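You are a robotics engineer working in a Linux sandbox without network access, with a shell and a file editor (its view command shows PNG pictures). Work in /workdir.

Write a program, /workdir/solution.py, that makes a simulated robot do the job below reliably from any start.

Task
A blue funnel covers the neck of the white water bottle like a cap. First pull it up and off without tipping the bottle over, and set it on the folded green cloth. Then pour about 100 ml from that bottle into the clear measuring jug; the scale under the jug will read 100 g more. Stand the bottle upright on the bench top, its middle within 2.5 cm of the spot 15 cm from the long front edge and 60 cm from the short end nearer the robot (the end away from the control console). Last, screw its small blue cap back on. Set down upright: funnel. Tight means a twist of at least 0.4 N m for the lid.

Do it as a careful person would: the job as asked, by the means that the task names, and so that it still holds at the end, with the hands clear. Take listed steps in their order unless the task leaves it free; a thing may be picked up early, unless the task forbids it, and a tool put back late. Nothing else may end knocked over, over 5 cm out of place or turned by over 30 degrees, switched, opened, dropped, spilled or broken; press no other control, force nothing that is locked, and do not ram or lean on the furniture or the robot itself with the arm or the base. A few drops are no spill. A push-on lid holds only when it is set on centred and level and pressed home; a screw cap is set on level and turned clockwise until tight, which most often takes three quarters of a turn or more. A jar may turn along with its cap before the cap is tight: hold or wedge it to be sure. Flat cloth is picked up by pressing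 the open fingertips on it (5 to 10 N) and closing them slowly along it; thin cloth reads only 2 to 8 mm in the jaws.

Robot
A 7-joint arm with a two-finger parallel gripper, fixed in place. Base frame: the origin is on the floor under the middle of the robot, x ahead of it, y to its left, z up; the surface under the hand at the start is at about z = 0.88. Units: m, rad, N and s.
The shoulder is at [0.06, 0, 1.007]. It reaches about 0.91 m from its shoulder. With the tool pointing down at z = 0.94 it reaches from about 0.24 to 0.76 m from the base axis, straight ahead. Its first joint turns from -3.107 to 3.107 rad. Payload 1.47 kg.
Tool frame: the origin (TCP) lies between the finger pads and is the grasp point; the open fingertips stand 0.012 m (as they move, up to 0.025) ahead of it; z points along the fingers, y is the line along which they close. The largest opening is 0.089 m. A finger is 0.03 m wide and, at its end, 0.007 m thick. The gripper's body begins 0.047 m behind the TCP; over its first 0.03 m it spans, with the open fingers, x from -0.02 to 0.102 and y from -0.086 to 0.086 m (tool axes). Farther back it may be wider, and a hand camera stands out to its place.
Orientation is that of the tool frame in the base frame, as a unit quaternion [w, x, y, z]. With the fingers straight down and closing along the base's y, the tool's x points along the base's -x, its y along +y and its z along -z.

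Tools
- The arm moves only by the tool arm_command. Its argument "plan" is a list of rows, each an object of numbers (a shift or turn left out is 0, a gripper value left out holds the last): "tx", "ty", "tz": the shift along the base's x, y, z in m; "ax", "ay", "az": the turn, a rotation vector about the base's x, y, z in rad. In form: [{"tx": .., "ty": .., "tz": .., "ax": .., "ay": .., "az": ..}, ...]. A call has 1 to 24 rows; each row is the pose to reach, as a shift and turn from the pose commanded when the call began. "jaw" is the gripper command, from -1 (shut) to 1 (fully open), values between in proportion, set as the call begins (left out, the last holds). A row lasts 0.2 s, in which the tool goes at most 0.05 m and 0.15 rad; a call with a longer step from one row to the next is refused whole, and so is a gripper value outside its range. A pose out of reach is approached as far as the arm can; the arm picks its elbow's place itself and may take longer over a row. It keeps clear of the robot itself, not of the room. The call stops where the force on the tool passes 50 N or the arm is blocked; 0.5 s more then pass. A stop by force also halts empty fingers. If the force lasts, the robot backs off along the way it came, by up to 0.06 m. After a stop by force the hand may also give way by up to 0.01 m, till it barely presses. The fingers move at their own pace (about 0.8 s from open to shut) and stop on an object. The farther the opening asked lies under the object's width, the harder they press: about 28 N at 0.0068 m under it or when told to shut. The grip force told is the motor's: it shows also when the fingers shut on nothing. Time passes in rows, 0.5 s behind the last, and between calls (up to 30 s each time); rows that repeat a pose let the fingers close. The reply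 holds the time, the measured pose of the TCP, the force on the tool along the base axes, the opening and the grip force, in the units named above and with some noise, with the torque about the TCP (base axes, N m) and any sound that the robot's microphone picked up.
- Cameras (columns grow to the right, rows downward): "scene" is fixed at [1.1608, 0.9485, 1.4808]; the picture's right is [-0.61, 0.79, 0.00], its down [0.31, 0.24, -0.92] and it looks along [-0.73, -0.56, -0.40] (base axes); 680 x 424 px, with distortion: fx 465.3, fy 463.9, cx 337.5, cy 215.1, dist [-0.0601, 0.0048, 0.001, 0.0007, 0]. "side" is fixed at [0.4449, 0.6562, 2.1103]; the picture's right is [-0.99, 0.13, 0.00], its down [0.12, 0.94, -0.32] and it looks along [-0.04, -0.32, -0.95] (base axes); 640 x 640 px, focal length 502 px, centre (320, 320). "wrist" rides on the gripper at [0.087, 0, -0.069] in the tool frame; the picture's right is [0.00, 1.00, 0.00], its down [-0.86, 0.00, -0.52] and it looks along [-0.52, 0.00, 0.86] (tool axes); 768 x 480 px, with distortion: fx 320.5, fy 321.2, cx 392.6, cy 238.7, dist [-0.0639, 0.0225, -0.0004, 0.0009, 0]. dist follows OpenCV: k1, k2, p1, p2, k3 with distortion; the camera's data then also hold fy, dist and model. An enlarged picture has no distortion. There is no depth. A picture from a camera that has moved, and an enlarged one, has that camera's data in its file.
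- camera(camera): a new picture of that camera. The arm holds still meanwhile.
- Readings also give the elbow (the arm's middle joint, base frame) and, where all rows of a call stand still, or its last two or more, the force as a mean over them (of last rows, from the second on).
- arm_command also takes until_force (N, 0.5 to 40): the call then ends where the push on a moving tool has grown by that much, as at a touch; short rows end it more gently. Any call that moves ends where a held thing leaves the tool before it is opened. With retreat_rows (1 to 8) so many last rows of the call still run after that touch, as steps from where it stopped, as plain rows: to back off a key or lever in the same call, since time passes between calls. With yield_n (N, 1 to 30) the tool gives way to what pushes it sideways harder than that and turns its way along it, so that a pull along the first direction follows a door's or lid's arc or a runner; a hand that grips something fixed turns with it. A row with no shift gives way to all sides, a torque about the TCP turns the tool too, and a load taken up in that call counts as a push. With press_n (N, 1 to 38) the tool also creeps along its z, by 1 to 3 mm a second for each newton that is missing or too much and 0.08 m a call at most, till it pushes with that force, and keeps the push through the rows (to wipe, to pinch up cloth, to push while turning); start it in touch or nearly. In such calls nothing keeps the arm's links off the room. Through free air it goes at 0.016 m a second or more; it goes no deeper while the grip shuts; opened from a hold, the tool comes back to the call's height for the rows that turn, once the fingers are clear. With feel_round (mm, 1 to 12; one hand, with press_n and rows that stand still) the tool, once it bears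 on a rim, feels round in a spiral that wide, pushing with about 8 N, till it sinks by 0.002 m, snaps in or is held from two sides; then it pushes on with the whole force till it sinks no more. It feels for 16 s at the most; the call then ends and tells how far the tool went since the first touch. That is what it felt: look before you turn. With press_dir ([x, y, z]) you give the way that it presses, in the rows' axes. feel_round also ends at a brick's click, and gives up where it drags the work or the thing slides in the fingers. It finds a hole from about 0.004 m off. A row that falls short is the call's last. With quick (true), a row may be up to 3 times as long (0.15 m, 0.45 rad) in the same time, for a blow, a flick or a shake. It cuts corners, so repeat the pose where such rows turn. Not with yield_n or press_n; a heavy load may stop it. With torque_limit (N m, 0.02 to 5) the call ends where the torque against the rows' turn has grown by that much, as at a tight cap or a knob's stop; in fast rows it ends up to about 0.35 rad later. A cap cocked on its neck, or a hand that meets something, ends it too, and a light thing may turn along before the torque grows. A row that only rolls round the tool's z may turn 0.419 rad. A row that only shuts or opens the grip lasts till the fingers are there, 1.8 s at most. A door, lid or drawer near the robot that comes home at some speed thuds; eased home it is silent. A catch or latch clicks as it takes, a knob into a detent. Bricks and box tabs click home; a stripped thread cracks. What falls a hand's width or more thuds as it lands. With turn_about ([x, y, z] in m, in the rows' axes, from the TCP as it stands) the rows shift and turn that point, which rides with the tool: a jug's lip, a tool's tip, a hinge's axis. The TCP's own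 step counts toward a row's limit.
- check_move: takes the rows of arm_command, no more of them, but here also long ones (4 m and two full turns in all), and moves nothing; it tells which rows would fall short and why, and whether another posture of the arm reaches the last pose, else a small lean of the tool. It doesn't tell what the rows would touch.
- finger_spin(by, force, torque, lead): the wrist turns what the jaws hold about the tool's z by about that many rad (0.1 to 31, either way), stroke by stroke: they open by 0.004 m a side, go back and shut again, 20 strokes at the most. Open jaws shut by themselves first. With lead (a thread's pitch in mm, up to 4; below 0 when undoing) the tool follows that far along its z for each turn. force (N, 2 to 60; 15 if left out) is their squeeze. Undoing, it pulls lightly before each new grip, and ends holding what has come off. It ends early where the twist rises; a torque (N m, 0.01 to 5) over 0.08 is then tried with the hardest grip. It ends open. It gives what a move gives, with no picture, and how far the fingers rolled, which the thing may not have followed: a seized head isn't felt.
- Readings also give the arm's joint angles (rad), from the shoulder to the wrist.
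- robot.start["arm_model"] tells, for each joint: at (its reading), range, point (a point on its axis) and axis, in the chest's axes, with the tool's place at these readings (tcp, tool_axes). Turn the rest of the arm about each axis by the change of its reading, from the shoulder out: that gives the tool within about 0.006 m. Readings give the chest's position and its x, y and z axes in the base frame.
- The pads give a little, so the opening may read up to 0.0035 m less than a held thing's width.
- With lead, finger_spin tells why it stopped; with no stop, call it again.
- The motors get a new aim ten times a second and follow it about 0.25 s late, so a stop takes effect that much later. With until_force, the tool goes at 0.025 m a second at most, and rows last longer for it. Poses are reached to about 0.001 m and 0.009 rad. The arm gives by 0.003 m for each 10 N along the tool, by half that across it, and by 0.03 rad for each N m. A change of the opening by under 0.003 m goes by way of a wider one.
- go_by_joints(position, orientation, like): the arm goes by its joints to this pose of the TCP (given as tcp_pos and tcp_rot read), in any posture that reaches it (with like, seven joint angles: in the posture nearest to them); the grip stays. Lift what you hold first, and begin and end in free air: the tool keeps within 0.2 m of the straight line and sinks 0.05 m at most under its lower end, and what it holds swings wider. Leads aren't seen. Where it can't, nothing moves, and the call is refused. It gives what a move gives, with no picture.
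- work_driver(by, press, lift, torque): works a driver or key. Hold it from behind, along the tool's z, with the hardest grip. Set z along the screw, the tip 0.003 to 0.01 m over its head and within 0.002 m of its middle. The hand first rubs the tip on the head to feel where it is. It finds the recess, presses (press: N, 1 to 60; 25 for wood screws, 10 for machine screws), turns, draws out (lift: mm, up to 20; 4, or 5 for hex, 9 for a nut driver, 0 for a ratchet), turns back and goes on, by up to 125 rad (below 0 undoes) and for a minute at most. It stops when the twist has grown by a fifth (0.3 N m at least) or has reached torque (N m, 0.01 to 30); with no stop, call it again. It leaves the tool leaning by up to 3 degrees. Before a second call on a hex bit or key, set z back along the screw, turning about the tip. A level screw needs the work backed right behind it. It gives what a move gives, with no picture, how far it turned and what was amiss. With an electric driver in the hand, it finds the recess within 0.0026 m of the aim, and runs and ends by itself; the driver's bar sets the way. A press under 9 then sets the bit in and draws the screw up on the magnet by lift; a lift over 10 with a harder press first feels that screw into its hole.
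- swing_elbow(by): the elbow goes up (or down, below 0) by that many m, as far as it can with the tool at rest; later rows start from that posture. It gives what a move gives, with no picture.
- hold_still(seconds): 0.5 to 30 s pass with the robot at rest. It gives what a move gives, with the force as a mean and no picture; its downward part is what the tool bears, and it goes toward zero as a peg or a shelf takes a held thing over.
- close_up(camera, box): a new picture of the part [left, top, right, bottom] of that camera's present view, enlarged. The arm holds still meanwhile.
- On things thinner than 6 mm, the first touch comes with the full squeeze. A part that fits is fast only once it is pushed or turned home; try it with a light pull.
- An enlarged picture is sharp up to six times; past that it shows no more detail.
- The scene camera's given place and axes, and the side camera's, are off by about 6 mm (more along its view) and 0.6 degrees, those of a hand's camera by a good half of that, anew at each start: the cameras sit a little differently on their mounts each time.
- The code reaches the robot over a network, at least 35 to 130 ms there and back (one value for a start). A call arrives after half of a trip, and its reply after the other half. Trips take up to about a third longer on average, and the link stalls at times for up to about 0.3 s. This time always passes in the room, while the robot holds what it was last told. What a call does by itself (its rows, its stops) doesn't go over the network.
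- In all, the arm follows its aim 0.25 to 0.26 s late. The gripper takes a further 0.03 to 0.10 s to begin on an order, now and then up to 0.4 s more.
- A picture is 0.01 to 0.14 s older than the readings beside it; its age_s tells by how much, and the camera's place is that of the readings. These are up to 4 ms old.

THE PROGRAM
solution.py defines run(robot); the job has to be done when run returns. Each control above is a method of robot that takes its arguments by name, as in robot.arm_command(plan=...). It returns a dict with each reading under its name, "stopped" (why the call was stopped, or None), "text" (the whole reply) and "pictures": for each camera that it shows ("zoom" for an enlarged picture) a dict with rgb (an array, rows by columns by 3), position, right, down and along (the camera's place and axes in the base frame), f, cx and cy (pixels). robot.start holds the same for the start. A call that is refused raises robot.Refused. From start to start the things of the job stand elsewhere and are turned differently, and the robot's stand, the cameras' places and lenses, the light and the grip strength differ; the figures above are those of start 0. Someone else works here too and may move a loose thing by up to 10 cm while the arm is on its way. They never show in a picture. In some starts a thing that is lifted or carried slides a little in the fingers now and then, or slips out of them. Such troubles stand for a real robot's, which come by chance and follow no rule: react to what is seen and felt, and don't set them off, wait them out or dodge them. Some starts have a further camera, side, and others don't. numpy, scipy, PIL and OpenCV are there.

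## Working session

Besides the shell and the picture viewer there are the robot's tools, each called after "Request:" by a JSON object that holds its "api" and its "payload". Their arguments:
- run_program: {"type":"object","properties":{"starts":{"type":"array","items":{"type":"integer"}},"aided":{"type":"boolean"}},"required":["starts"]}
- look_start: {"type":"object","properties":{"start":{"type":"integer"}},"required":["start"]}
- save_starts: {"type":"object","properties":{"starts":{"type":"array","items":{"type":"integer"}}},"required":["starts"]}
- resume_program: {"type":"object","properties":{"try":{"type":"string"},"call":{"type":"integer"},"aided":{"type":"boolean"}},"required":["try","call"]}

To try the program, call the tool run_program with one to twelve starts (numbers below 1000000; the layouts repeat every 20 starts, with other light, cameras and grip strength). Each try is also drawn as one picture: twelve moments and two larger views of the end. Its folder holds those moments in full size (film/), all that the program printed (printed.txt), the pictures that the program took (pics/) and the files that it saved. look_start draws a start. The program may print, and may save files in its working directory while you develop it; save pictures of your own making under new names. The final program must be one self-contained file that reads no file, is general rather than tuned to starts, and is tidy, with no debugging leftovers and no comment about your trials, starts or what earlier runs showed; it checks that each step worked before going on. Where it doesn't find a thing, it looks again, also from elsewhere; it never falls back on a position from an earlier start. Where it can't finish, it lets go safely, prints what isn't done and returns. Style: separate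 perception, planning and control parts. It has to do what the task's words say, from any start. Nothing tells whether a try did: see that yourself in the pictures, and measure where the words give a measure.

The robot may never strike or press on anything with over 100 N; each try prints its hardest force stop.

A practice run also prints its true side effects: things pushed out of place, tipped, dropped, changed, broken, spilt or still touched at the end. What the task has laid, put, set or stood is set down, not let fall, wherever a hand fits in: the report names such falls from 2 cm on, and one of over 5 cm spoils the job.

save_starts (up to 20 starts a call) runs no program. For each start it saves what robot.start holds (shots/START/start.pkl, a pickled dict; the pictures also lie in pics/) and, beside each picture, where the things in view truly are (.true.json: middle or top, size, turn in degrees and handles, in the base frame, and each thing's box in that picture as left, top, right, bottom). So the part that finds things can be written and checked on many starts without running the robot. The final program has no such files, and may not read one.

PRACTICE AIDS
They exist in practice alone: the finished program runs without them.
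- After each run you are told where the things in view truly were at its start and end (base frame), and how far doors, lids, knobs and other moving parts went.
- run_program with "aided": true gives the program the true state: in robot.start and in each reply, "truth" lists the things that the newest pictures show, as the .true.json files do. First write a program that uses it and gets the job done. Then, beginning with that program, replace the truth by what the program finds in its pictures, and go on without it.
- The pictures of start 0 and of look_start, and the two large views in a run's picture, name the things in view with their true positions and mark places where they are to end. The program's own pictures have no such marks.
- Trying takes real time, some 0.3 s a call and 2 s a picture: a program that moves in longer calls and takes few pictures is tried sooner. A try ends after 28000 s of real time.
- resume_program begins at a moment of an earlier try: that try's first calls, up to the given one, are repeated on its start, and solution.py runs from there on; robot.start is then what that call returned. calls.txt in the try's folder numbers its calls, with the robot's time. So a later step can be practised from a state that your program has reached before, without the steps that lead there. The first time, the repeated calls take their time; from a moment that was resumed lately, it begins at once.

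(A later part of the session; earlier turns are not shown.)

```bash
cd /workdir && cat src/a_head.py src/d_plan.py
```

```text
"""Uncap a bottle (funnel to the cloth), pour 100 g into the jug, stand the bottle on its spot, screw the cap on.

Parts: known sizes, geometry, perception (wrist camera only), planning, control, and the job's steps.
Units are m, rad, N and s in the base frame; masses are in g.
"""
import copy
from dataclasses import dataclass
from functools import cached_property
from itertools import islice

import cv2
import numpy as np
from scipy.optimize import least_squares
from scipy.spatial.transform import Rotation

# ======================================================================================
# Known sizes
# ======================================================================================

BENCH_Z = 0.88
SPOT_FROM_END, SPOT_FROM_FRONT = 0.60, 0.15
POUR_GRAMS = 100.0
TIGHT_TORQUE = 0.4

BOTTLE_RADIUS, BOTTLE_HEIGHT, NECK_RADIUS = 0.036, 0.188, 0.0138
RING_RADIUS, RING_TUBE, RING_HEIGHT = 0.0170, 0.0016, 0.171
FUNNEL_RADIUS, FUNNEL_HEIGHT, FUNNEL_SEAT = 0.0575, 0.125, 0.127
CAP_RADIUS, CAP_HEIGHT, CAPPED_HEIGHT, THREAD_PITCH = 0.017, 0.016, 0.192, 0.004
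CLOTH_SIDE, CLOTH_HEIGHT = 0.165, 0.02
SCALE_HEIGHT, DISPLAY_SIZE, DISPLAY_TO_PLATE = 0.018, (0.062, 0.026), 0.086
JUG_RADIUS, JUG_FOOT_RADIUS, JUG_HEIGHT = 0.059, 0.051, 0.145

# Round things as (height over their foot, radius).
FUNNEL_PROFILE = [(0.003, FUNNEL_RADIUS), (0.005, FUNNEL_RADIUS), (0.072, 0.008), (FUNNEL_HEIGHT, 0.005)]
CAP_PROFILE = [(0.0, CAP_RADIUS), (CAP_HEIGHT, CAP_RADIUS)]
CAPPED_PROFILE = [(0.0, CAP_RADIUS), (CAPPED_HEIGHT - RING_HEIGHT, CAP_RADIUS)]
JUG_PROFILE = [(0.0, JUG_FOOT_RADIUS), (JUG_HEIGHT, JUG_RADIUS)]
BOTTLE_PROFILE = [(0.0, BOTTLE_RADIUS), (0.125, BOTTLE_RADIUS), (0.168, RING_RADIUS), (BOTTLE_HEIGHT, RING_RADIUS)]

# The display's digits 0 to 9: 13 rows of 9 shades of ink each, DIGIT_PITCH apart.
DIGIT_PITCH, DIGIT_ADVANCE = 0.00125, 0.011
DIGIT_PATTERNS = """
111222101118cdc81017dc9bd701cd404db13dd202cd34ec101cd45ec101cd55ec212ce44ed212dd32de514ec118fd9de8012aefe910111343100
111221100114aca10028cddb1003c87db1002416db1001116eb1001116eb1001116eb1001116eb1001116eb100288bfd8733eeeeedd4132222221
11122100013bded8202cfcbde915ed316ec2133115ed111112cfa01013bfc20014cfc30004dea20002cf9100006eebaaaa27deeeeed3122222220
101121000129ccb8202becacda14cc314dc3122113dc211146bd81111aee92111146aeb2122112ce66dc212ce63dfc9bed315ceeec51111343211
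11100111011005bb601102bdd701118dbd70115d89e7012cc29e7119e519e715ea219e81afdccdeda8bbbbdeda11111ae81111119e71111112221
1121111101adcccca11cea988711de4000002de4342002efdeec603eeb8bed3133102ce7111001be84ba213de63dfb8cfd205ceeec40001343100
111121000116cdc92016ddacd912cd6138614dc2121005ec8cca306eec9bdb26ed313dd45ed211ce53ee413de419fc8bfc2129eeec41111343110
0111111104bbbbbba43aaaaabc4011115ca111112bc4011118d9101113dd3111119ea111112de5110115fd2110118fc1100119ea1000112220000
000121000028bbb8301ac969ca13cc313bb33cd413cc317db7ac7114bdddb413ce636dc36ec212be76fd212ce74ef959ed315ceeed61112343211
000111000028bbb7101adb8bc704dc414cb25ec212bc45ed313cd63cea6add615deebcd6113443ce4279315ed22cfc9df8114cffe921112443111
"""


class Trouble(Exception):
    """A step cannot be finished."""


# ======================================================================================
# Geometry
# ======================================================================================

UP = np.array([0.0, 0.0, 1.0])
rad = np.radians
norm = np.linalg.norm


def unit(vectors):
    return vectors / (norm(vectors, axis=-1, keepdims=True) + 1e-12)


def heading(angle):
    return np.array([np.cos(angle), np.sin(angle), 0.0])


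def bearing(vector):
    return float(np.arctan2(vector[1], vector[0]))


def wrap(angle):
    return (angle + np.pi) % (2 * np.pi) - np.pi


def around(angle, *degrees):
    return [angle + rad(offset) for offset in degrees]


def at_height(point, z):
    return np.array([point[0], point[1], z])


def apart(a, b):
    """Distance between two points as seen from above."""
    return float(np.hypot(a[0] - b[0], a[1] - b[1]))


def turn(vector):
    """Rotation matrix of a rotation vector."""
    return cv2.Rodrigues(np.asarray(vector, float))[0]


def turn_vector(matrix):
    return Rotation.from_matrix(matrix).as_rotvec()


def tool_axes(azimuth, pitch):
    """The tool pointing along an azimuth and pitched below the level, with its camera on top."""
    z = heading(azimuth) * np.cos(pitch) - UP * np.sin(pitch)
    x = heading(azimuth) * np.sin(pitch) + UP * np.cos(pitch)
    return np.column_stack([x, np.cross(z, x), z])


def shifted(pose, by):
    return pose[0] + by, pose[1]


def backed(pose, distance):
    """The pose drawn back along the fingers."""
    return shifted(pose, -distance * pose[1][:, 2])


def rolled(pose, angle):
    return pose[0], pose[1] @ turn(UP * angle)


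def steps_between(start, end, step, angle):
    """Poses on the straight way to end, at most step and angle apart."""
    shift, rotation = end[0] - start[0], turn_vector(end[1] @ start[1].T)
    count = int(max(1, np.ceil(norm(shift) / step), np.ceil(norm(rotation) / angle)))
    return [(start[0] + shift * i / count, turn(rotation * i / count) @ start[1]) for i in range(1, count + 1)]


def pose_of(reply):
    w, x, y, z = reply["tcp_rot"]
    return np.array(reply["tcp_pos"], float), Rotation.from_quat([x, y, z, w]).as_matrix()


# ======================================================================================
# Planning: where the arm can go
# ======================================================================================

# Balls that fill the hand, in the tool frame: x, y, z and radius.
HAND_BALLS = np.array([[0, 0, -0.13, 0.045], [0, 0, -0.09, 0.04], [0.045, 0, -0.08, 0.03], [0.08, 0, -0.075, 0.028],
                       [0.075, 0.03, -0.075, 0.025], [0.075, -0.03, -0.075, 0.025],
                       [0, 0.055, -0.06, 0.028], [0, -0.055, -0.06, 0.028]])


@dataclass
class Room:
    """What the arm must keep off: the bench behind its front edge, and things as (middle of the top, radius)."""
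    things: list
    corner: np.ndarray = None
    inward: np.ndarray = None

    def clearance(self, centres, radii):
        over = centres[:, 2] - BENCH_Z - SCALE_HEIGHT / 2
        before = -1.0 if self.corner is None else (self.corner - centres) @ self.inward
        gaps = [np.maximum(over, before)]
        for top, radius in self.things:
            beside, above = norm(centres[:, :2] - top[:2], axis=1) - radius, centres[:, 2] - top[2]
            gaps.append(np.hypot(np.maximum(beside, 0), np.maximum(above, 0)))
        return (np.min(gaps, axis=0) - radii).min()


@dataclass
class Way:
    """A route (poses joined by straight moves) that serves a choice, with its least margin and its end postures."""
    choice: object
    route: list
    margin: float
    first: np.ndarray
    last: np.ndarray


class ArmModel:
    """The arm's kinematics, to judge routes before going them."""

    def __init__(self, start):
        model, chest = start["arm_model"], np.array(start["chest position"])
        self.rest, self.limits = np.array(model["at"]), np.array(model["range"])
        self.points = np.array(model["point"]) + chest
        self.directions = np.array(model["axis"]) / norm(model["axis"], axis=1)[:, None]
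        self.tcp, self.tool = np.array(model["tcp"]) + chest, np.array(model["tool_axes"]).T
        self.shoulder = self.points[1]

    def radial(self, point):
        return bearing(point - self.shoulder)

    def forward(self, joints):
        """The tool's pose, the joints' places and the Jacobian (turns weighted as at 0.3 m)."""
        rotation, shift = np.eye(3), np.zeros(3)
        points, directions = np.empty((7, 3)), np.empty((7, 3))
        for i, angle in enumerate(joints - self.rest):
            points[i], directions[i] = rotation @ self.points[i] + shift, rotation @ self.directions[i]
            rotation = rotation @ turn(self.directions[i] * angle)
            shift = points[i] - rotation @ self.points[i]
        tcp = rotation @ self.tcp + shift
        return (tcp, rotation @ self.tool), points, np.vstack([np.cross(directions, tcp - points).T, 0.3 * directions.T])

    def solve(self, pose, joints, easing=0):
        """Joints for a pose, or None. For some rounds the elbow is eased upward and the joints off their limits."""
        for attempt in range(easing + 15):
            (tcp, tool), points, jacobian = self.forward(joints)
            error = np.r_[pose[0] - tcp, 0.3 * turn_vector(pose[1] @ tool.T)]
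            if attempt >= easing and np.abs(error).max() < 1e-3:
                return joints
            inverse = jacobian.T @ np.linalg.inv(jacobian @ jacobian.T + 1e-4 * np.eye(6))
            change = inverse @ error
            if attempt < easing:
                wish = np.clip(joints, self.limits[:, 0] + 0.5, self.limits[:, 1] - 0.5) - joints
                wish[:3] += np.cross(jacobian[3:, :3].T / 0.3, points[3] - points[:3])[:, 2]
                change += wish - inverse @ jacobian @ wish
            change *= min(1.0, 0.4 / (np.abs(change).max() + 1e-9))
            joints = np.clip(joints + change, self.limits[:, 0] + 0.03, self.limits[:, 1] - 0.03)
        return None

    def postures(self, pose):
        """Elbow-up postures for a pose, with the wrist bent down, left and right."""
        found = []
        for side in (0, 1, -1):
            joints = np.array([self.radial(pose[0]) + 0.6 * side, -0.2, 0.0, 2.0, -1.4 * side, 1.3, 0.0])
            tool = self.forward(joints)[0][1]
            joints[6] = bearing(tool.T @ pose[1][:, 0])
            joints = self.solve(pose, joints, easing=25)
            if joints is not None and all(np.abs(joints - other).max() > 0.5 for other in found):
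                found.append(joints)
        return found

    def margin(self, joints, room):
        """1 or more for a posture well off things, limits, a straight arm and wrist; 0 or less for one that won't do."""
        (tcp, tool), points, _ = self.forward(joints)
        elbow, wrist = points[3], points[5]
        centres = np.vstack([np.linspace(elbow, wrist, 6), points[6], tcp + HAND_BALLS[:, :3] @ tool.T])
        radii = np.r_[np.full(7, 0.055), HAND_BALLS[:, 3]]
        trunk = norm(centres[5:] - np.minimum(self.shoulder, at_height(self.shoulder, 0) + centres[5:, 2:] * UP), axis=1)
        return min(room.clearance(centres, radii) / 0.025, (trunk - radii[5:] - 0.08).min() / 0.03,
                   np.abs(self.limits - joints[:, None]).min() / 0.25, (joints[3] - 0.3) / 0.3, 0.2 + abs(joints[5]) / 0.5)

    def follow(self, joints, route, room):
        """The least margin along a route that begins in this posture, and the last posture."""
        least, pose = np.inf, self.forward(joints)[0]
        for goal in route:
            for pose in steps_between(pose, goal, 0.05, 0.2):
                joints = self.solve(pose, joints, easing=1)
                least = -1.0 if joints is None else min(least, self.margin(joints, room))
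                if least <= 0:
                    return least, None
        return least, joints

    def judged(self, options, room, joints=None):
        """Each (choice, route) as a Way, begun in the given posture or else in each posture at its first pose."""
        for choice, route in options:
            for first in self.postures(route[0]) if joints is None else [joints]:
                margin, last = self.follow(first, route, room)
                yield Way(choice, route, margin, first, last)


def best_first(ways):
    """The ways that will do: those with ample margin in the given order, then the rest by their margin."""
    tight = []
    for way in ways:
        if way.margin >= 1:
            yield way
        elif way.margin > 0:
            tight.append(way)
    yield from sorted(tight, key=lambda way: -way.margin)


# ======================================================================================
# Planning: the poses of the job
# ======================================================================================

FUNNEL_GRIP_HEIGHT = 0.11
BOTTLE_GRIP_HEIGHT, BOTTLE_GRIP_PITCH, BOTTLE_CARRY_LIFT = 0.09, rad(5), 0.175
FINGERTIP = 0.0225
CAP_GRIP_HEIGHT = FINGERTIP + 0.004


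def raised(pose, z):
    return at_height(pose[0], max(pose[0][2], z)), pose[1]


def survey_poses(model):
    """Views over all that lies ahead, then views with the wrist rolled, which show up errors of the camera's mount."""
    foot = at_height(model.shoulder, BENCH_Z)
    wide = [(foot + 0.36 * heading(azimuth) + 0.5 * UP, tool_axes(azimuth, rad(45))) for azimuth in rad([-45, 65, 10])]
    middle = foot + 0.42 * heading(rad(10)) + 0.4 * UP, tool_axes(rad(10), rad(80))
    return wide + [rolled(middle, angle) for angle in rad([-90, 90, 155])]


def view_options(model, target, distance, lowest, swing=0):
    """Poses, none under the lowest height, that aim the tool and so the camera at a target."""
    for pitch in rad([60, 75, 45, 30]):
        for azimuth in around(model.radial(target) + rad(swing), 0, 25, -25):
            pose = backed((target, tool_axes(azimuth, pitch)), max(distance, (lowest - target[2]) / np.sin(pitch)))
            yield pose, [pose]


def search_targets(model, last_seen):
    """Places to aim at, each with a swing of the view: round where a thing was last seen, then all over the bench."""
    if last_seen is not None:
        yield from ((last_seen, swing) for swing in (0, 50, -50))
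    for radius in (0.5, 0.75):
        for azimuth in rad([0, 35, -35, 70, -70, 100]):
            yield at_height(model.shoulder, BENCH_Z) + radius * heading(azimuth), 0


def funnel_grip(foot, azimuth, pitch):
    return foot + UP * FUNNEL_GRIP_HEIGHT, tool_axes(azimuth, pitch)


def funnel_put_options(model, cloth, pitch, carry_z):
    """Ways to the cloth that begin where it shows beyond the held funnel, and ways to leave it."""
    for azimuth in around(model.radial(cloth), 0, -15, 15, -30, 30):
        pose = funnel_grip(cloth, azimuth, pitch)
        yield pose, [raised(shifted(pose, -0.2 * heading(azimuth)), carry_z),
                     shifted(pose, 0.06 * UP - 0.03 * heading(azimuth)), shifted(pose, 0.02 * UP), pose, backed(pose, 0.16)]


def funnel_pick_options(model, foot, cloth, safe_z):
    """Grips on the spout, each with the way there and on to the cloth."""
    for pitch in rad([40, 33, 47, 26, 55]):
        for azimuth in around(model.radial(foot), 0, -20, 20, -40, 40):
            grip = funnel_grip(foot, azimuth, pitch)
            far = backed(grip, 0.15)
            lifted = shifted(grip, UP * (0.088 if foot[2] > BENCH_Z + FUNNEL_SEAT / 2 else 0.06))
            onward = next(funnel_put_options(model, cloth, pitch, lifted[0][2]))[1]
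            yield grip, [raised(far, safe_z), far, backed(grip, 0.07), grip, lifted] + onward


@dataclass
class BottleHold:
    """How the bottle sits in the hand: its ring in the tool frame, and the tool's pitch that holds it upright."""
    ring: np.ndarray
    pitch: float

    @classmethod
    def intended(cls):
        ring = UP * (RING_HEIGHT - BOTTLE_GRIP_HEIGHT) + 0.004 * heading(0.0)
        return cls(ring @ tool_axes(0.0, BOTTLE_GRIP_PITCH), BOTTLE_GRIP_PITCH)

    def upright(self, foot, azimuth):
        axes = tool_axes(azimuth, self.pitch)
        return foot + UP * RING_HEIGHT - axes @ self.ring, axes

    def tilted(self, lip, azimuth, toward, tilt):
        tip = turn(np.cross(UP, heading(toward)) * tilt)
        axes = tip @ tool_axes(azimuth, self.pitch)
        ring = lip - tip @ (UP * (BOTTLE_HEIGHT - RING_HEIGHT) + NECK_RADIUS * heading(toward))
        return ring - axes @ self.ring, axes

    def masked(self, picture):
        up = picture.tool @ tool_axes(0.0, self.pitch)[2]
        return picture.hiding(BOTTLE_PROFILE, picture.tcp + picture.tool @ self.ring - up * RING_HEIGHT, up)


@dataclass
class Pour:
    """A way to pour: the bottle tips along toward, while the tool points to one side of that, along azimuth."""
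    jug: np.ndarray
    front: np.ndarray
    toward: float
    azimuth: float

    def pose(self, hold, tilt):
        stages = rad([0, 45, 60, 70])
        over = 0.048 + np.interp(tilt, stages, [0.15, 0.08, 0.025, 0.0])
        short = 0.012 + np.interp(tilt, stages, [0.1, 0.05, 0.0, 0.0])
        lip = self.jug + 0.018 * self.front - short * heading(self.toward) + over * UP
        return hold.tilted(lip, self.azimuth, self.toward, tilt)

    def way(self, hold, start, end):
        count = int(np.ceil(abs(end - start) / rad(10)))
        return [self.pose(hold, tilt) for tilt in np.linspace(start, end, max(count, 1) + 1)[1:]]

    def lookout(self, hold):
        """Where the jug shows beside the upright bottle."""
        side = self.azimuth + rad(60) * np.sign(self.toward - self.azimuth)
        return hold.upright(at_height(self.jug - 0.2 * heading(side), BENCH_Z + BOTTLE_CARRY_LIFT), self.azimuth)

    def route(self, hold):
        return [self.lookout(hold), self.pose(hold, 0.0)] + self.way(hold, 0.0, rad(95))

    def shows(self, hold, picture, display):
        """Whether the display's digits stay in view past the bottle and the jug while the water runs."""
        middle, along = display
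        digits = level_grid(middle, middle[2], np.array([-0.031, 0.014]), np.array([-0.012, 0.014]), along)
        for tilt in rad([76, 88]):
            view = hold.masked(picture.as_from(self.pose(hold, tilt)))
            rays = view.rays(view.project(digits))
            if not view.sees(digits).all() or outline_gaps(view.place, rays, self.jug - UP * JUG_HEIGHT, JUG_PROFILE).min() < 0:
                return False
        return True


def pour_options(hold, jug, display, picture):
    """Ways to pour from the display's side of the scale, first those that keep the display in view."""
    front = -heading(display[1] + np.pi / 2)
    angles = [(-55, 28), (-65, 28), (-45, 28), (-65, 20), (-35, 36), (-25, 40), (-15, 45), (5, -42), (-5, -50), (20, -40),
              (40, -28), (-75, 28), (-85, 28)]
    pours = [Pour(jug, front, *around(bearing(-front), toward, toward + side)) for toward, side in angles]
    pours.sort(key=lambda pour: not pour.shows(hold, picture, display))
    return [(pour, pour.route(hold)) for pour in pours]


def bottle_put_options(model, hold, foot):
    """Ways to stand the held bottle at a place and to leave it; gone backwards, they pick it up."""
    for azimuth in around(model.radial(foot), -55, 55, -40, 40, -70, 70, -25, 25, -85, 85, 0):
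        pose = hold.upright(foot, azimuth)
        back = backed(pose, 0.11)
        yield pose, [shifted(pose, UP * BOTTLE_CARRY_LIFT), pose, backed(pose, 0.075),
                     shifted(back, UP * 0.12), shifted(back, UP * 0.21)]


def bottle_pick_ways(model, room, foot, spot, pours):
    """Ways to the bottle from which the arm can go on, without a change of posture, to a pour and to the spot."""
    hold = BottleHold.intended()
    for pour in model.judged(pours, room):
        if pour.margin > 0:
            pick, put = [next(best_first(model.judged(bottle_put_options(model, hold, place), room, pour.first)), None)
                         for place in (foot, spot)]
            if pick and put:
                yield Way(pick.choice, pick.route[::-1] + pour.route + [pour.route[0]] + put.route,
                          min(pour.margin, pick.margin, put.margin), pick.last, put.last)


def bottle_repick_options(model, foot, spot):
    """Ways to pick the bottle up and stand it on the spot."""
    hold = BottleHold.intended()
    for (grip, leave), (_, put) in zip(bottle_put_options(model, hold, foot), bottle_put_options(model, hold, spot)):
        yield grip, leave[::-1] + put


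def cap_grip(foot, azimuth, pitch=np.pi / 2):
    """The pose for the cap. A leaning tool keeps its fingertips as far off the bench as an upright one."""
    axes = tool_axes(azimuth, pitch)
    tips = foot + UP * (CAP_GRIP_HEIGHT - FINGERTIP) + (0.01 * UP + 0.006 * heading(azimuth)) * np.cos(pitch)
    return tips - FINGERTIP * axes[:, 2], axes


def cap_pick_options(model, foot, safe_z):
    """Grips from straight above, each reached by way of two opposite views."""
    for offset in rad([90, -90, 60, -60, 120, -120, 30, -30, 150, -150]):
        grip = cap_grip(foot, model.radial(foot) + offset)
        views = [rolled(raised(grip, BENCH_Z + BOTTLE_HEIGHT + 0.035), angle * np.sign(offset)) for angle in rad([180, 90, 0])]
        yield grip, [raised(views[0], safe_z)] + views + [backed(grip, 0.06), grip]


def over_neck_options(model, foot, safe_z):
    """The way down to two opposite views of the bottle's top, which leaves the wrist wound back for screwing."""
    views = [cap_grip(foot + (BOTTLE_HEIGHT + 0.03) * UP, azimuth) for azimuth in around(model.radial(foot), -30, 60, 150)]
    yield views[-1], [raised(views[0], safe_z)] + views


def cap_shift_options(model, foot, place, safe_z):
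    """Grips, leaning ones too, that take the cap to another place on the bench."""
    for pitch in rad([90, 60, 45]):
        for azimuth in around(model.radial(foot), 0, -45, 45, -90, 90, -135, 135):
            grip, put = cap_grip(foot, azimuth, pitch), cap_grip(place, azimuth, pitch)
            far = backed(grip, 0.17)
            yield grip, [raised(far, safe_z), far, backed(grip, 0.07), grip,
                         shifted(grip, 0.015 * UP), shifted(put, 0.015 * UP), backed(put, 0.17)]


def free_place(start, taken, room):
    """A place in the bench's front strip, near start and on a straight way from it, well off the taken places."""
    def leeway(place):
        nearest = min(apart(point, other) - min(apart(start, other), 0.1) for other in taken
                      for point in np.linspace(start, place, 10))
        return min(min(apart(place, other) for other in taken), 0.15) + 5 * min(nearest, 0) - 0.1 * apart(place, start)

    places = [start + reach * heading(angle) for reach in (0.06, 0.1, 0.14, 0.18) for angle in rad(np.arange(0, 360, 15))]
    return max((place for place in places if 0.04 < (place - room.corner) @ room.inward < 0.22), key=leeway)
```

```bash
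cd /workdir && cat src/b_pic.py src/c_things.py
```

```text
# ======================================================================================
# Perception: pictures and the camera's mount
# ======================================================================================

class Picture:
    """A picture of the wrist camera with its geometry.

    mount is the shared correction of the camera's given place: a shift and a turn in the tool's axes.
    balance is the colour balance, which an enlarged picture takes over from a whole one.
    """

    def __init__(self, data, readings, mount, balance=None):
        self.tcp, self.tool = pose_of(readings)
        self.opening = readings["gripper_width"]
        self.mount = mount
        self.given_place = np.array(data["position"], float)
        u, _, v = np.linalg.svd(np.array([data["right"], data["down"], data["along"]], float))
        self.given_axes = (u @ v).T
        self.focal = np.array([data["f"], data.get("fy", data["f"])], float)
        self.middle = np.array([data["cx"], data["cy"]], float)
        self.distortion = np.array(data.get("dist", np.zeros(5)), float)
        self.size = np.array(data["rgb"].shape[1::-1])
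        self.free = self._beside_hand()
        rgb = data["rgb"].astype(np.float32)
        self.balance = self._grey_balance(rgb) if balance is None else balance
        self.rgb = rgb * self.balance
        self.grey = self.rgb.mean(2)

    @property
    def place(self):
        return self.given_place + self.tool @ self.mount[:3]

    @property
    def axes(self):
        return turn(self.tool @ self.mount[3:]) @ self.given_axes

    def project(self, points):
        """Pixels of points; far outside the picture for those that are not in front of the lens."""
        local = (np.asarray(points, float) - self.place) @ self.axes
        depth = np.maximum(local[..., 2], 1e-6)
        x, y = np.clip(local[..., 0] / depth, -3, 3), np.clip(local[..., 1] / depth, -3, 3)
        k1, k2, p1, p2, k3 = self.distortion
        r2 = x * x + y * y
        radial = 1 + r2 * (k1 + r2 * (k2 + r2 * k3))
        bent = np.stack([x * radial + 2 * p1 * x * y + p2 * (r2 + 2 * x * x),
                         y * radial + 2 * p2 * x * y + p1 * (r2 + 2 * y * y)], -1)
        return bent * self.focal + self.middle

    def rays(self, pixels):
        matrix = np.array([[self.focal[0], 0, self.middle[0]], [0, self.focal[1], self.middle[1]], [0, 0, 1]])
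        flat = cv2.undistortPoints(np.array(pixels, float).reshape(-1, 1, 2), matrix, self.distortion)[:, 0]
        rays = np.c_[flat, np.ones(len(flat))] @ self.axes.T
        return rays / norm(rays, axis=1)[:, None]

    def on_level(self, pixels, z):
        rays = self.rays(pixels)
        return self.place + rays * ((z - self.place[2]) / np.minimum(rays[:, 2], -1e-3))[:, None]

    def sample(self, image, points):
        """The values of an image of this picture at a grid of points (rows by columns by 3)."""
        pixels = self.project(points).astype(np.float32)
        return cv2.remap(image.astype(np.float32), pixels[..., 0], pixels[..., 1], cv2.INTER_LINEAR)

    def sees(self, points):
        return self.sample(self.free, points) > 0.99

    @cached_property
    def blue(self):
        r, g, b = cv2.split(cv2.GaussianBlur(self.rgb, (0, 0), 0.7))
        return ((b - r > 0.2 * (b + 25)) & (b - g > 0.12 * (b + 25))).astype(np.uint8)

    @cached_property
    def green(self):
        r, g, b = cv2.split(cv2.GaussianBlur(self.rgb, (0, 0), 0.7))
        return (g - np.maximum(r, b) > 0.15 * (g + 25)).astype(np.uint8)

    def hiding(self, profile, foot, up):
        """This picture with a round thing, such as a held one, masked out."""
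        across = np.cross(up, self.tool[:, 1])
        circle = np.array([np.cos(a) * across + np.sin(a) * self.tool[:, 1] for a in rad(np.arange(0, 360, 15))])
        heights, radii = np.array(profile).T
        levels = np.union1d(heights, np.linspace(heights[0], heights[-1], 12))
        rims = [self.project(foot + h * up + (np.interp(h, heights, radii) + 0.002) * circle) for h in levels]
        other = copy.copy(self)
        other.free = self.free.copy()
        for lower, upper in zip(rims, rims[1:]):
            cv2.fillConvexPoly(other.free, cv2.convexHull(np.round(np.vstack([lower, upper])).astype(np.int32)), 0)
        return other

    def as_from(self, pose):
        """This picture's geometry with the tool at another pose."""
        other = copy.copy(self)
        other.tcp, other.tool = pose
        other.given_place = other.tcp + other.tool @ self.tool.T @ (self.given_place - self.tcp)
        other.given_axes = other.tool @ self.tool.T @ self.given_axes
        return other

    def _beside_hand(self):
        """Mask of the pixels that the gripper does not cover."""
        half = self.opening / 2
        tip = 0.027 - 0.28 * half
        boxes = [((-0.03, 0.034), (-0.06, 0.06), (-0.056, -0.047))]
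        for side in (-1, 1):
            for out, front, back in ((0.009, 0.0, 0.025), (0.014, 0.02, 0.07), (0.024, 0.058, 0.075)):
                boxes.append(((-0.017, 0.017), (side * (half - 0.002), side * (half + out)), (tip - back, tip - front)))
        free = np.ones(self.size[::-1], np.uint8)
        for box in boxes:
            corners = np.stack(np.meshgrid(*box), -1).reshape(-1, 3)
            pixels = self.project(self.tcp + corners @ self.tool.T)
            cv2.fillConvexPoly(free, cv2.convexHull(np.round(pixels).astype(np.int32)), 0)
        return cv2.erode(free, np.ones((9, 9), np.uint8), borderValue=0)

    def _grey_balance(self, rgb):
        """Gains that make the pale, colourless surfaces come out at the same neutral grey in any light."""
        pixels = rgb[self.free > 0][::7]
        brightness = pixels.mean(1)
        pale = (np.ptp(pixels, axis=1) < 0.25 * brightness) & (brightness >= np.median(brightness))
        return (190 / np.median(pixels[pale] if pale.sum() > 50 else pixels, axis=0)).astype(np.float32)


def matched_features(pictures):
    """Pairs of pictures with the pixels at which both show the same points."""
    sift = cv2.SIFT_create(1500, contrastThreshold=0.02)
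    found = [sift.detectAndCompute(np.clip(p.grey, 0, 255).astype(np.uint8), p.free) for p in pictures]
    pairs = []
    for i, (keys_a, marks_a) in enumerate(found):
        for j, (keys_b, marks_b) in enumerate(found[:i]):
            if min(len(keys_a), len(keys_b)) < 10 or norm(pictures[i].place - pictures[j].place) < 0.05:
                continue
            matches = [m for m, n in cv2.BFMatcher().knnMatch(marks_a, marks_b, k=2) if m.distance < 0.75 * n.distance]
            if matches:
                pairs.append((pictures[i], np.array([keys_a[m.queryIdx].pt for m in matches]) - 0.25,
                              pictures[j], np.array([keys_b[m.trainIdx].pt for m in matches]) - 0.25))
    return pairs


def ray_misses(a, pixels_a, b, pixels_b):
    """By how many pixels the rays of matched points pass each other."""
    rays_a, rays_b, base = a.rays(pixels_a), b.rays(pixels_b), b.place - a.place
    spread = np.hypot(norm(np.cross(base, rays_a), axis=1), norm(np.cross(base, rays_b), axis=1))
    return np.cross(rays_a, rays_b) @ base / spread * a.focal[0]


def calibrate_mount(pictures):
    """Corrects the pictures' shared camera mount so that their rays to the same points meet."""
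    mount = pictures[0].mount
    usual_error = np.repeat([0.003, 0.005], 3)
    pairs = matched_features(pictures)

    def misses(guess):
        mount[:] = guess * usual_error
        return np.concatenate([ray_misses(*pair) / 0.3 for pair in pairs] + [guess])

    for gate in (6.0, 1.5):
        keep = [np.abs(ray_misses(*pair)) < gate for pair in pairs]
        pairs = [(a, pa[k], b, pb[k]) for (a, pa, b, pb), k in zip(pairs, keep) if k.sum() >= 5]
        if pairs:
            misses(least_squares(misses, mount / usual_error, loss="soft_l1", diff_step=1e-3).x)


# ======================================================================================
# Perception: the things
# ======================================================================================

WORK_AREA = (np.array([0.3, 0.0, 0.0]), 0.95)


def level_grid(centre, z, xs, ys, angle=0.0):
    """Points on a level: xs along the angle by column, ys to its left by row."""
    return (at_height(centre, z) + xs[None, :, None] * heading(angle) + ys[:, None, None] * heading(angle + np.pi / 2))


def square_grid(area, z, step):
    centre, half = area
    steps = np.arange(-half, half, step)
    return level_grid(centre, z, steps, steps)


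def annulus(inner, outer):
    size = int(np.ceil(outer))
    distance = np.hypot(*np.mgrid[-size:size + 1, -size:size + 1])
    kernel = ((distance >= inner) & (distance <= outer)).astype(np.float32)
    return kernel / kernel.sum()


def peaks(score, least, spacing, count):
    """Rows and columns of the highest local maxima."""
    score = score.astype(np.float32)
    top = (score >= cv2.dilate(score, np.ones((spacing, spacing), np.uint8))) & (score > least)
    found = []
    for cell in sorted(zip(*np.nonzero(top)), key=lambda cell: -score[cell]):
        if len(found) < count and all(apart(cell, other) > spacing / 2 for other in found):
            found.append(cell)
    return found


def outline_gaps(place, rays, foot, profile):
    """By how much rays pass outside the outline of an upright round thing."""
    heights, radii = np.array(profile).T
    levels = np.union1d(heights, np.arange(heights[0], heights[-1], 0.002))
    reach = (foot[2] + levels - place[2])[None, :] / np.minimum(rays[:, 2:], -1e-3)
    across = place[:2] + reach[..., None] * rays[:, None, :2] - foot[:2]
    return (norm(across, axis=2) - np.interp(levels, heights, radii)).min(1)


def blue_outline(picture):
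    """Pixels on the border of the blue patches, leaving out where the hand cuts them."""
    border = picture.blue - cv2.erode(picture.blue, cv2.getStructuringElement(cv2.MORPH_CROSS, (3, 3)))
    return np.argwhere(border * picture.free > 0)[:, ::-1].astype(float)


def fit_round(pictures, foot, profile):
    """Fits a round blue thing to the outlines near foot; gives its foot and the share of outline points that agree."""
    radius = max(r for _, r in profile)
    views = [(p.place, p.rays(pixels)) for p in pictures for pixels in [blue_outline(p)] if len(pixels)]
    guess = np.array([foot[0], foot[1], 0.0])

    def gaps(x):
        return np.concatenate([outline_gaps(place, rays, at_height(x, foot[2]), profile) - x[2]
                               for place, rays in views] + [[3 * x[2]]])

    for gate in (0.45 * radius, 0.2 * radius):
        near = [np.abs(outline_gaps(place, rays, at_height(guess, foot[2]), profile)) < gate for place, rays in views]
        views = [(place, rays[keep][::1 + keep.sum() // 300]) for (place, rays), keep in zip(views, near) if keep.any()]
        if sum(len(rays) for _, rays in views) < 20:
            return foot, 0.0
        guess = least_squares(gaps, guess, loss="cauchy", f_scale=0.001, x_scale=0.001).x
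    return at_height(guess, foot[2]), float(np.mean(np.abs(gaps(guess * [1, 1, 0])) < 0.002))


def round_candidates(pictures, profile, foot_z, area):
    """Feet of patches that are blue as far as this profile reaches and no farther, each with a score."""
    step = profile[0][1] / 5
    grid = square_grid(area, foot_z + (profile[0][0] + profile[1][0]) / 2, step)
    seen = [picture.sees(grid) for picture in pictures]
    blue = sum(picture.sample(picture.blue, grid) * mask for picture, mask in zip(pictures, seen)).astype(np.float32)
    seen = sum(seen).astype(np.float32)
    clear = 5 + 0.008 / step
    inside, outside = [cv2.filter2D(blue, -1, kernel) / np.maximum(cv2.filter2D(seen, -1, kernel), 0.7)
                       for kernel in (annulus(0, 4.5), annulus(clear, clear + 2))]
    return [(at_height(grid[cell], foot_z), (inside - outside)[cell]) for cell in peaks(inside - outside, 0.4, 9, 4)]


def find_round(pictures, profile, heights, area=WORK_AREA):
    """The foot of the upright round blue thing with this profile that stands at one of these heights; or None."""
    best, best_score = None, 0.0
    for z in heights:
        for guess, score in round_candidates(pictures, profile, z, area):
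            foot, agreement = fit_round(pictures, guess, profile)
            if agreement > 0.6 and agreement ** 2 * score > best_score:
                best, best_score = foot, agreement ** 2 * score
    return best


def find_funnel(pictures):
    return find_round(pictures, FUNNEL_PROFILE, BENCH_Z + np.array([FUNNEL_SEAT, CLOTH_HEIGHT, 0.0]))


def find_cap(pictures):
    return find_round(pictures, CAP_PROFILE, [BENCH_Z])


def find_held_cap(picture, hang):
    """The foot of the cap that hangs this far under the downward tool; or None."""
    foot, agreement = fit_round([picture], picture.tcp - hang * UP, CAP_PROFILE)
    return foot if agreement > 0.6 else None


def find_capped_bottle(pictures):
    """The foot of the standing bottle with its cap on; or None."""
    foot = find_round(pictures, CAPPED_PROFILE, [BENCH_Z + RING_HEIGHT])
    return None if foot is None else at_height(foot, BENCH_Z)


def ring_gaps(place, rays, middle, up):
    """By how much rays pass outside the outline of the blue ring on the bottle's neck."""
    side = unit(np.cross(up, rays[0] + [0.1, 0.2, 0.3]))
    angles, radius = rad(np.arange(0, 360, 2))[:, None], RING_RADIUS - RING_TUBE
    circle = middle - place + radius * (np.cos(angles) * side + np.sin(angles) * np.cross(up, side))
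    distance = np.sqrt(np.maximum((circle ** 2).sum(1) - (rays @ circle.T) ** 2, 1e-12)).min(1)
    slope = (rays @ up)[:, None]
    through = norm(rays * ((middle - place) @ up) - slope * (middle - place), axis=1) < radius * np.abs(slope[:, 0])
    return np.where(through, -distance, distance) - RING_TUBE


def likeliest_ring(picture, up, plausible):
    """The middle of the ring round up whose near half shows as a thin blue band, among plausible places; or None."""
    radius = RING_RADIUS - RING_TUBE
    depth = cv2.distanceTransform(picture.blue * picture.free, cv2.DIST_L2, 3)
    pixels = np.argwhere((depth > 0) & (depth + 1 > cv2.dilate(depth, np.ones((5, 5), np.uint8))))
    if len(pixels) == 0:
        return None
    distances = np.geomspace(0.04, 0.9, 100)
    tube = np.outer(depth[tuple(pixels.T)], distances) / picture.focal[0]
    pixel, distance = np.nonzero((tube > 0.4 * RING_TUBE) & (tube < 2.2 * RING_TUBE))
    rays = picture.rays(pixels[:, ::-1])[pixel]
    away = unit(rays - np.outer(rays @ up, up))
    middles = picture.place + rays * distances[distance, None] + radius * away
    keep = np.nonzero(plausible(middles))[0]
    if len(keep) == 0:
        return None
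    keep = keep[::1 + len(keep) // 30000]
    rays, away, middles = rays[keep, None], away[keep, None], middles[keep, None]
    angles = rad(np.linspace(-80, 80, 11))[:, None]
    outward = np.sin(angles) * np.cross(up, away) - np.cos(angles) * away
    band, aside = middles + radius * outward, 2 * RING_TUBE * unit(np.cross(rays, np.cross(up, outward)))
    ends = middles + (radius + 2 * RING_TUBE) * outward[:, [0, -1]]
    on, above, below, beyond = [picture.sample(picture.blue * picture.free, points).mean(1)
                                for points in (band, band + aside, band - aside, ends)]
    score = on - 0.6 * (above + below) - 0.15 * beyond
    return middles[score.argmax(), 0] if score.max() > 0.6 else None


def fit_ring(picture, ring_of, guess, steps):
    """Fits the unknowns, from which ring_of gives the ring's middle and axis, to the blue outline; or None."""
    rays = picture.rays(blue_outline(picture))
    rays = rays[norm(np.cross(rays, ring_of(guess)[0] - picture.place), axis=1) < 1.5 * RING_RADIUS]
    rays, guess = rays[::1 + len(rays) // 500], np.array(guess, float)
    for gate in (1.0, 0.6, 0.5):
        near = rays[np.abs(ring_gaps(picture.place, rays, *ring_of(guess))) < gate * RING_TUBE]
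        if len(near) < 15:
            return None
        guess += steps * least_squares(lambda x: ring_gaps(picture.place, near, *ring_of(guess + steps * x)),
                                       np.zeros(len(guess)), loss="cauchy", f_scale=0.0003).x
    return guess


def find_bottle(pictures):
    """The foot of the open bottle standing on the bench, found by its blue ring; or None.

    From above, the ring's known height tells how far it is; from the side, its width does.
    """
    z = BENCH_Z + RING_HEIGHT
    for picture in pictures:
        middle = likeliest_ring(picture, UP, lambda m: np.abs(m[:, 2] - z) < 0.003 + 0.025 * norm(m - picture.place, axis=1))
        if middle is None:
            continue
        guess = picture.on_level(picture.project(middle), z)[0, :2] if picture.place[2] - z > 0.08 else middle
        fit = fit_ring(picture, lambda x: (np.r_[x, z][:3], UP), guess, 0.001)
        if fit is not None:
            return at_height(fit, BENCH_Z)
    return None


def find_held_ring(picture, pitch):
    """For a bottle in the hand: its ring in the tool frame and the tool's pitch that holds it upright; or None."""
    def ring_of(x):
        return picture.tcp + picture.tool @ x[:3], picture.tool @ tool_axes(0.0, x[3])[2]

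    def in_hand(middles):
        return (np.abs((middles - picture.tcp) @ picture.tool - [0.07, 0, 0]) < [0.05, 0.008, 0.04]).all(1)

    for guess in around(pitch, 0, -7, 7, -14, 14):
        middle = likeliest_ring(picture, ring_of([0, 0, 0, guess])[1], in_hand)
        if middle is not None:
            fit = fit_ring(picture, ring_of, np.r_[(middle - picture.tcp) @ picture.tool, guess], np.r_[[0.001] * 3, 0.03])
            return None if fit is None else (fit[:3], fit[3])
    return None


def find_cloth(pictures):
    """The middle of the top of the flat, square, evenly green patch, which may have a blue thing on it; or None."""
    step = 0.004
    grid = square_grid(WORK_AREA, BENCH_Z + 0.7 * CLOTH_HEIGHT, step)
    seen = [picture.sees(grid) & (picture.sample(picture.blue, grid) < 0.5) for picture in pictures]
    green = sum(picture.sample(picture.green, grid) * mask for picture, mask in zip(pictures, seen))
    shade = sum(picture.sample(picture.rgb[..., 1], grid) * mask for picture, mask in zip(pictures, seen))
    seen = sum(seen)
    labels = cv2.connectedComponents((green > 0.5 * seen).astype(np.uint8))[1]
    best, least_misfit = None, 1.0
    for label in np.nonzero(np.bincount(labels.ravel())[1:] * step ** 2 > 0.3 * CLOTH_SIDE ** 2)[0] + 1:
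        patch = (labels == label).astype(np.uint8)
        middle, sides, _ = cv2.minAreaRect(grid[patch > 0][:, :2].astype(np.float32))
        hull = cv2.fillConvexPoly(np.zeros_like(patch), cv2.convexHull(cv2.findNonZero(patch)), 1)
        covered = (patch | hull * (seen == 0)).sum() * step ** 2 / np.prod(sides)
        core = cv2.erode(patch, np.ones((3, 3), np.uint8)) > 0
        low, high = np.percentile(shade[core] / seen[core], [8, 92])
        misfit = max(np.abs(np.array(sides) - CLOTH_SIDE).max() / 0.025, (1 - covered) / 0.2, (1 - low / high) / 0.4)
        if misfit < least_misfit:
            best, least_misfit = at_height(middle, BENCH_Z + CLOTH_HEIGHT), misfit
    return best


def find_jug(pictures, near):
    """The middle of the rim of the jug that stands near a place, found from the circles of rim and foot; or None."""
    step, plate_z = 0.002, BENCH_Z + SCALE_HEIGHT
    total, visible = 0.0, 0.0
    for z, radius in ((plate_z + JUG_HEIGHT, JUG_RADIUS - 0.001), (plate_z + 0.003, JUG_FOOT_RADIUS - 0.001)):
        grid = square_grid((near, 0.12 + JUG_RADIUS), z, step)
        ring = annulus(radius / step - 1.2, radius / step + 1.2)
        rows, columns = np.indices(ring.shape) - len(ring) // 2
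        facing = np.exp(2j * np.arctan2(rows, columns)) * ring
        for picture in pictures:
            gy, gx = np.gradient(cv2.GaussianBlur(picture.sample(picture.grey, grid), (0, 0), 0.7))
            seen = cv2.erode(picture.sees(grid).astype(np.float32), np.ones((5, 5), np.uint8))
            edge = (gx + 1j * gy) ** 2 / (gx ** 2 + gy ** 2 + 4) * seen
            total = total + cv2.filter2D(edge.real, -1, facing.real) + cv2.filter2D(edge.imag, -1, facing.imag)
            visible = visible + cv2.filter2D(seen, -1, ring)
    score = total / np.maximum(visible, 1.0)
    cell = np.unravel_index(score.argmax(), score.shape)
    return at_height(grid[cell], plate_z + JUG_HEIGHT) if score[cell] > 0.5 else None


def find_display(pictures):
    """The middle of the scale's display, a pale green oblong on dark ground, and its way of reading; or None."""
    z = BENCH_Z + SCALE_HEIGHT
    best, least_misfit = None, 1.0
    for picture in pictures:
        r, g, b = cv2.split(cv2.GaussianBlur(picture.rgb, (0, 0), 0.7))
        reach = int(0.04 * picture.focal[0] / max(picture.place[2] - z, 0.1)) // 2 * 2 + 1
        brightest = cv2.dilate(cv2.blur(g, (3, 3)), np.ones((reach // 2, reach // 2), np.uint8))
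        ground = cv2.morphologyEx(g, cv2.MORPH_OPEN, np.ones((reach, reach), np.uint8))
        lit = (g > (brightest + ground) / 2) & (g > 1.15 * ground) & (picture.free > 0)
        for contour in cv2.findContours(lit.astype(np.uint8), cv2.RETR_LIST, cv2.CHAIN_APPROX_NONE)[0]:
            if len(contour) < 40:
                continue
            hull = cv2.convexHull(contour)
            outline = picture.on_level(hull, z)[:, :2].astype(np.float32)
            middle, sides, angle = cv2.minAreaRect(outline)
            misfit = max(np.abs(np.sort(sides)[::-1] - DISPLAY_SIZE).max() / 0.007,
                         (1 - cv2.contourArea(outline) / (np.prod(sides) + 1e-9)) / 0.2)
            if misfit < least_misfit:
                inside = (cv2.fillConvexPoly(np.zeros(g.shape, np.uint8), hull, 1) > 0) & lit
                if 0.015 < np.median(((g - np.maximum(r, b)) / (g + 1))[inside]) < 0.2:
                    along = rad(angle if sides[0] > sides[1] else angle + 90)
                    along += np.pi * (heading(along + np.pi / 2)[:2] @ middle < 0)
                    best, least_misfit = (at_height(middle, z), along), misfit
    return best


def read_scale(picture, display):
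    """The grams that an enlarged picture of the display shows, or None."""
    middle, along = display
    fine = DIGIT_PITCH / 4
    grid = level_grid(middle, middle[2], np.arange(-106, 70) * fine, -np.arange(-46, 32) * fine, along)
    ink = -cv2.GaussianBlur(picture.sample(picture.grey, grid), (0, 0), 1.5)
    windows = np.lib.stride_tricks.sliding_window_view(ink, (49, 33))[..., ::4, ::4]
    patterns = np.array([[int(shade, 16) for shade in line] for line in DIGIT_PATTERNS.split()], float)
    match = standardised(windows.reshape(*windows.shape[:2], -1)) @ standardised(patterns).T
    likeness = match.max(2)
    line = np.unravel_index(likeness.argmax(), likeness.shape)[0]
    cells = sorted((cell for cell in peaks(likeness, 0.87, 49, 4) if abs(cell[0] - line) <= 3), key=lambda cell: cell[1])
    if len(cells) < 3 or np.abs(np.diff([column for _, column in cells]) - DIGIT_ADVANCE / fine).max() > 4:
        return None
    return int("".join(str(match[cell].argmax()) for cell in cells))


def standardised(rows):
    rows = rows - rows.mean(-1, keepdims=True)
    return rows / (norm(rows, axis=-1, keepdims=True) + 1e-6)


def edge_evidence(pictures, centre, angle, along, across):
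    """For each offset across, how well the pictures show a straight edge along the angle at the bench's height."""
    grid = level_grid(centre, BENCH_Z, along, across, angle)
    total, views = np.zeros(grid.shape[:2]), np.zeros(grid.shape[:2])
    for picture in pictures:
        shade = np.log(picture.sample(picture.rgb, grid) + 10)
        tones = np.dstack([shade.mean(2), 2 * (shade[..., 2] - shade[..., 0])])
        slope = np.gradient(cv2.GaussianBlur(tones, (3, 5), 0), axis=0)
        steady = norm(cv2.blur(slope, (21, 1)), axis=2)
        busiest = cv2.dilate(cv2.blur(norm(slope, axis=2), (21, 1)), np.ones((5, 1), np.uint8))
        seen = cv2.erode(picture.sees(grid).astype(np.uint8), np.ones((5, 5), np.uint8))
        total += (steady / (busiest + 0.002)) ** 2 * seen
        views += seen
    return np.exp(np.log((total + 0.02) / (views + 0.25)).mean(1))


def main_direction(pictures):
    """The direction, up to quarter turns, in which most level lines run."""
    grid = square_grid(WORK_AREA, BENCH_Z, 0.004)
    votes = np.zeros(180)
    for picture in pictures:
        gy, gx = np.gradient(cv2.GaussianBlur(picture.sample(picture.grey, grid), (0, 0), 1.5))
        seen = cv2.erode(picture.sees(grid).astype(np.uint8), np.ones((9, 9), np.uint8)) > 0
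        votes += np.histogram(np.arctan2(gy, gx)[seen] % (np.pi / 2), 180, (0, np.pi / 2),
                              weights=np.minimum(np.hypot(gx, gy), 8)[seen])[0]
    votes = sum(np.roll(votes, shift) for shift in range(-3, 4))
    return (votes.argmax() + 0.5) * np.pi / 360


def find_bench(pictures, things):
    """The bench's corner at the near short end, the way along the front edge and the way inward; or None.

    The front edge runs between the robot and the things on the bench, and the short end lies beyond them.
    """
    things = np.array([at_height(thing, 0) for thing in things])
    quarters = main_direction(pictures) + np.arange(4) * np.pi / 2
    inward = max(quarters, key=lambda angle: (things @ heading(angle)).min())
    best = (0.0, None, None)
    for angle in inward - np.pi / 2 + rad(np.arange(-2, 2.1, 0.25)):
        span = things @ heading(angle)
        offsets = np.arange(0.12, (things @ heading(angle + np.pi / 2)).min() - 0.02, 0.002)
        if len(offsets) < 10:
            return None
        evidence = edge_evidence(pictures, np.zeros(3), angle, np.arange(span.min() - 0.1, span.max() + 0.1, 0.004), offsets)
        best = max(best, (evidence.max(), angle, offsets[evidence.argmax()]), key=lambda entry: entry[0])
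    front_evidence, angle, front = best
    if front_evidence < 0.3:
        return None
    inward, left = heading(angle + np.pi / 2), -heading(angle)
    offsets = np.arange(-1.0, 1.0, 0.002)
    evidence = edge_evidence(pictures, front * inward, angle + np.pi / 2, np.arange(0.01, 0.45, 0.004), offsets)
    span = things @ left
    evidence[(offsets > span.min() - 0.08) & (offsets < span.max() + 0.08)] = 0
    end = offsets[evidence.argmax()]
    if evidence.max() < 0.35:
        return None
    return at_height(front * inward + end * left, BENCH_Z), left * np.sign(span.mean() - end), inward
```

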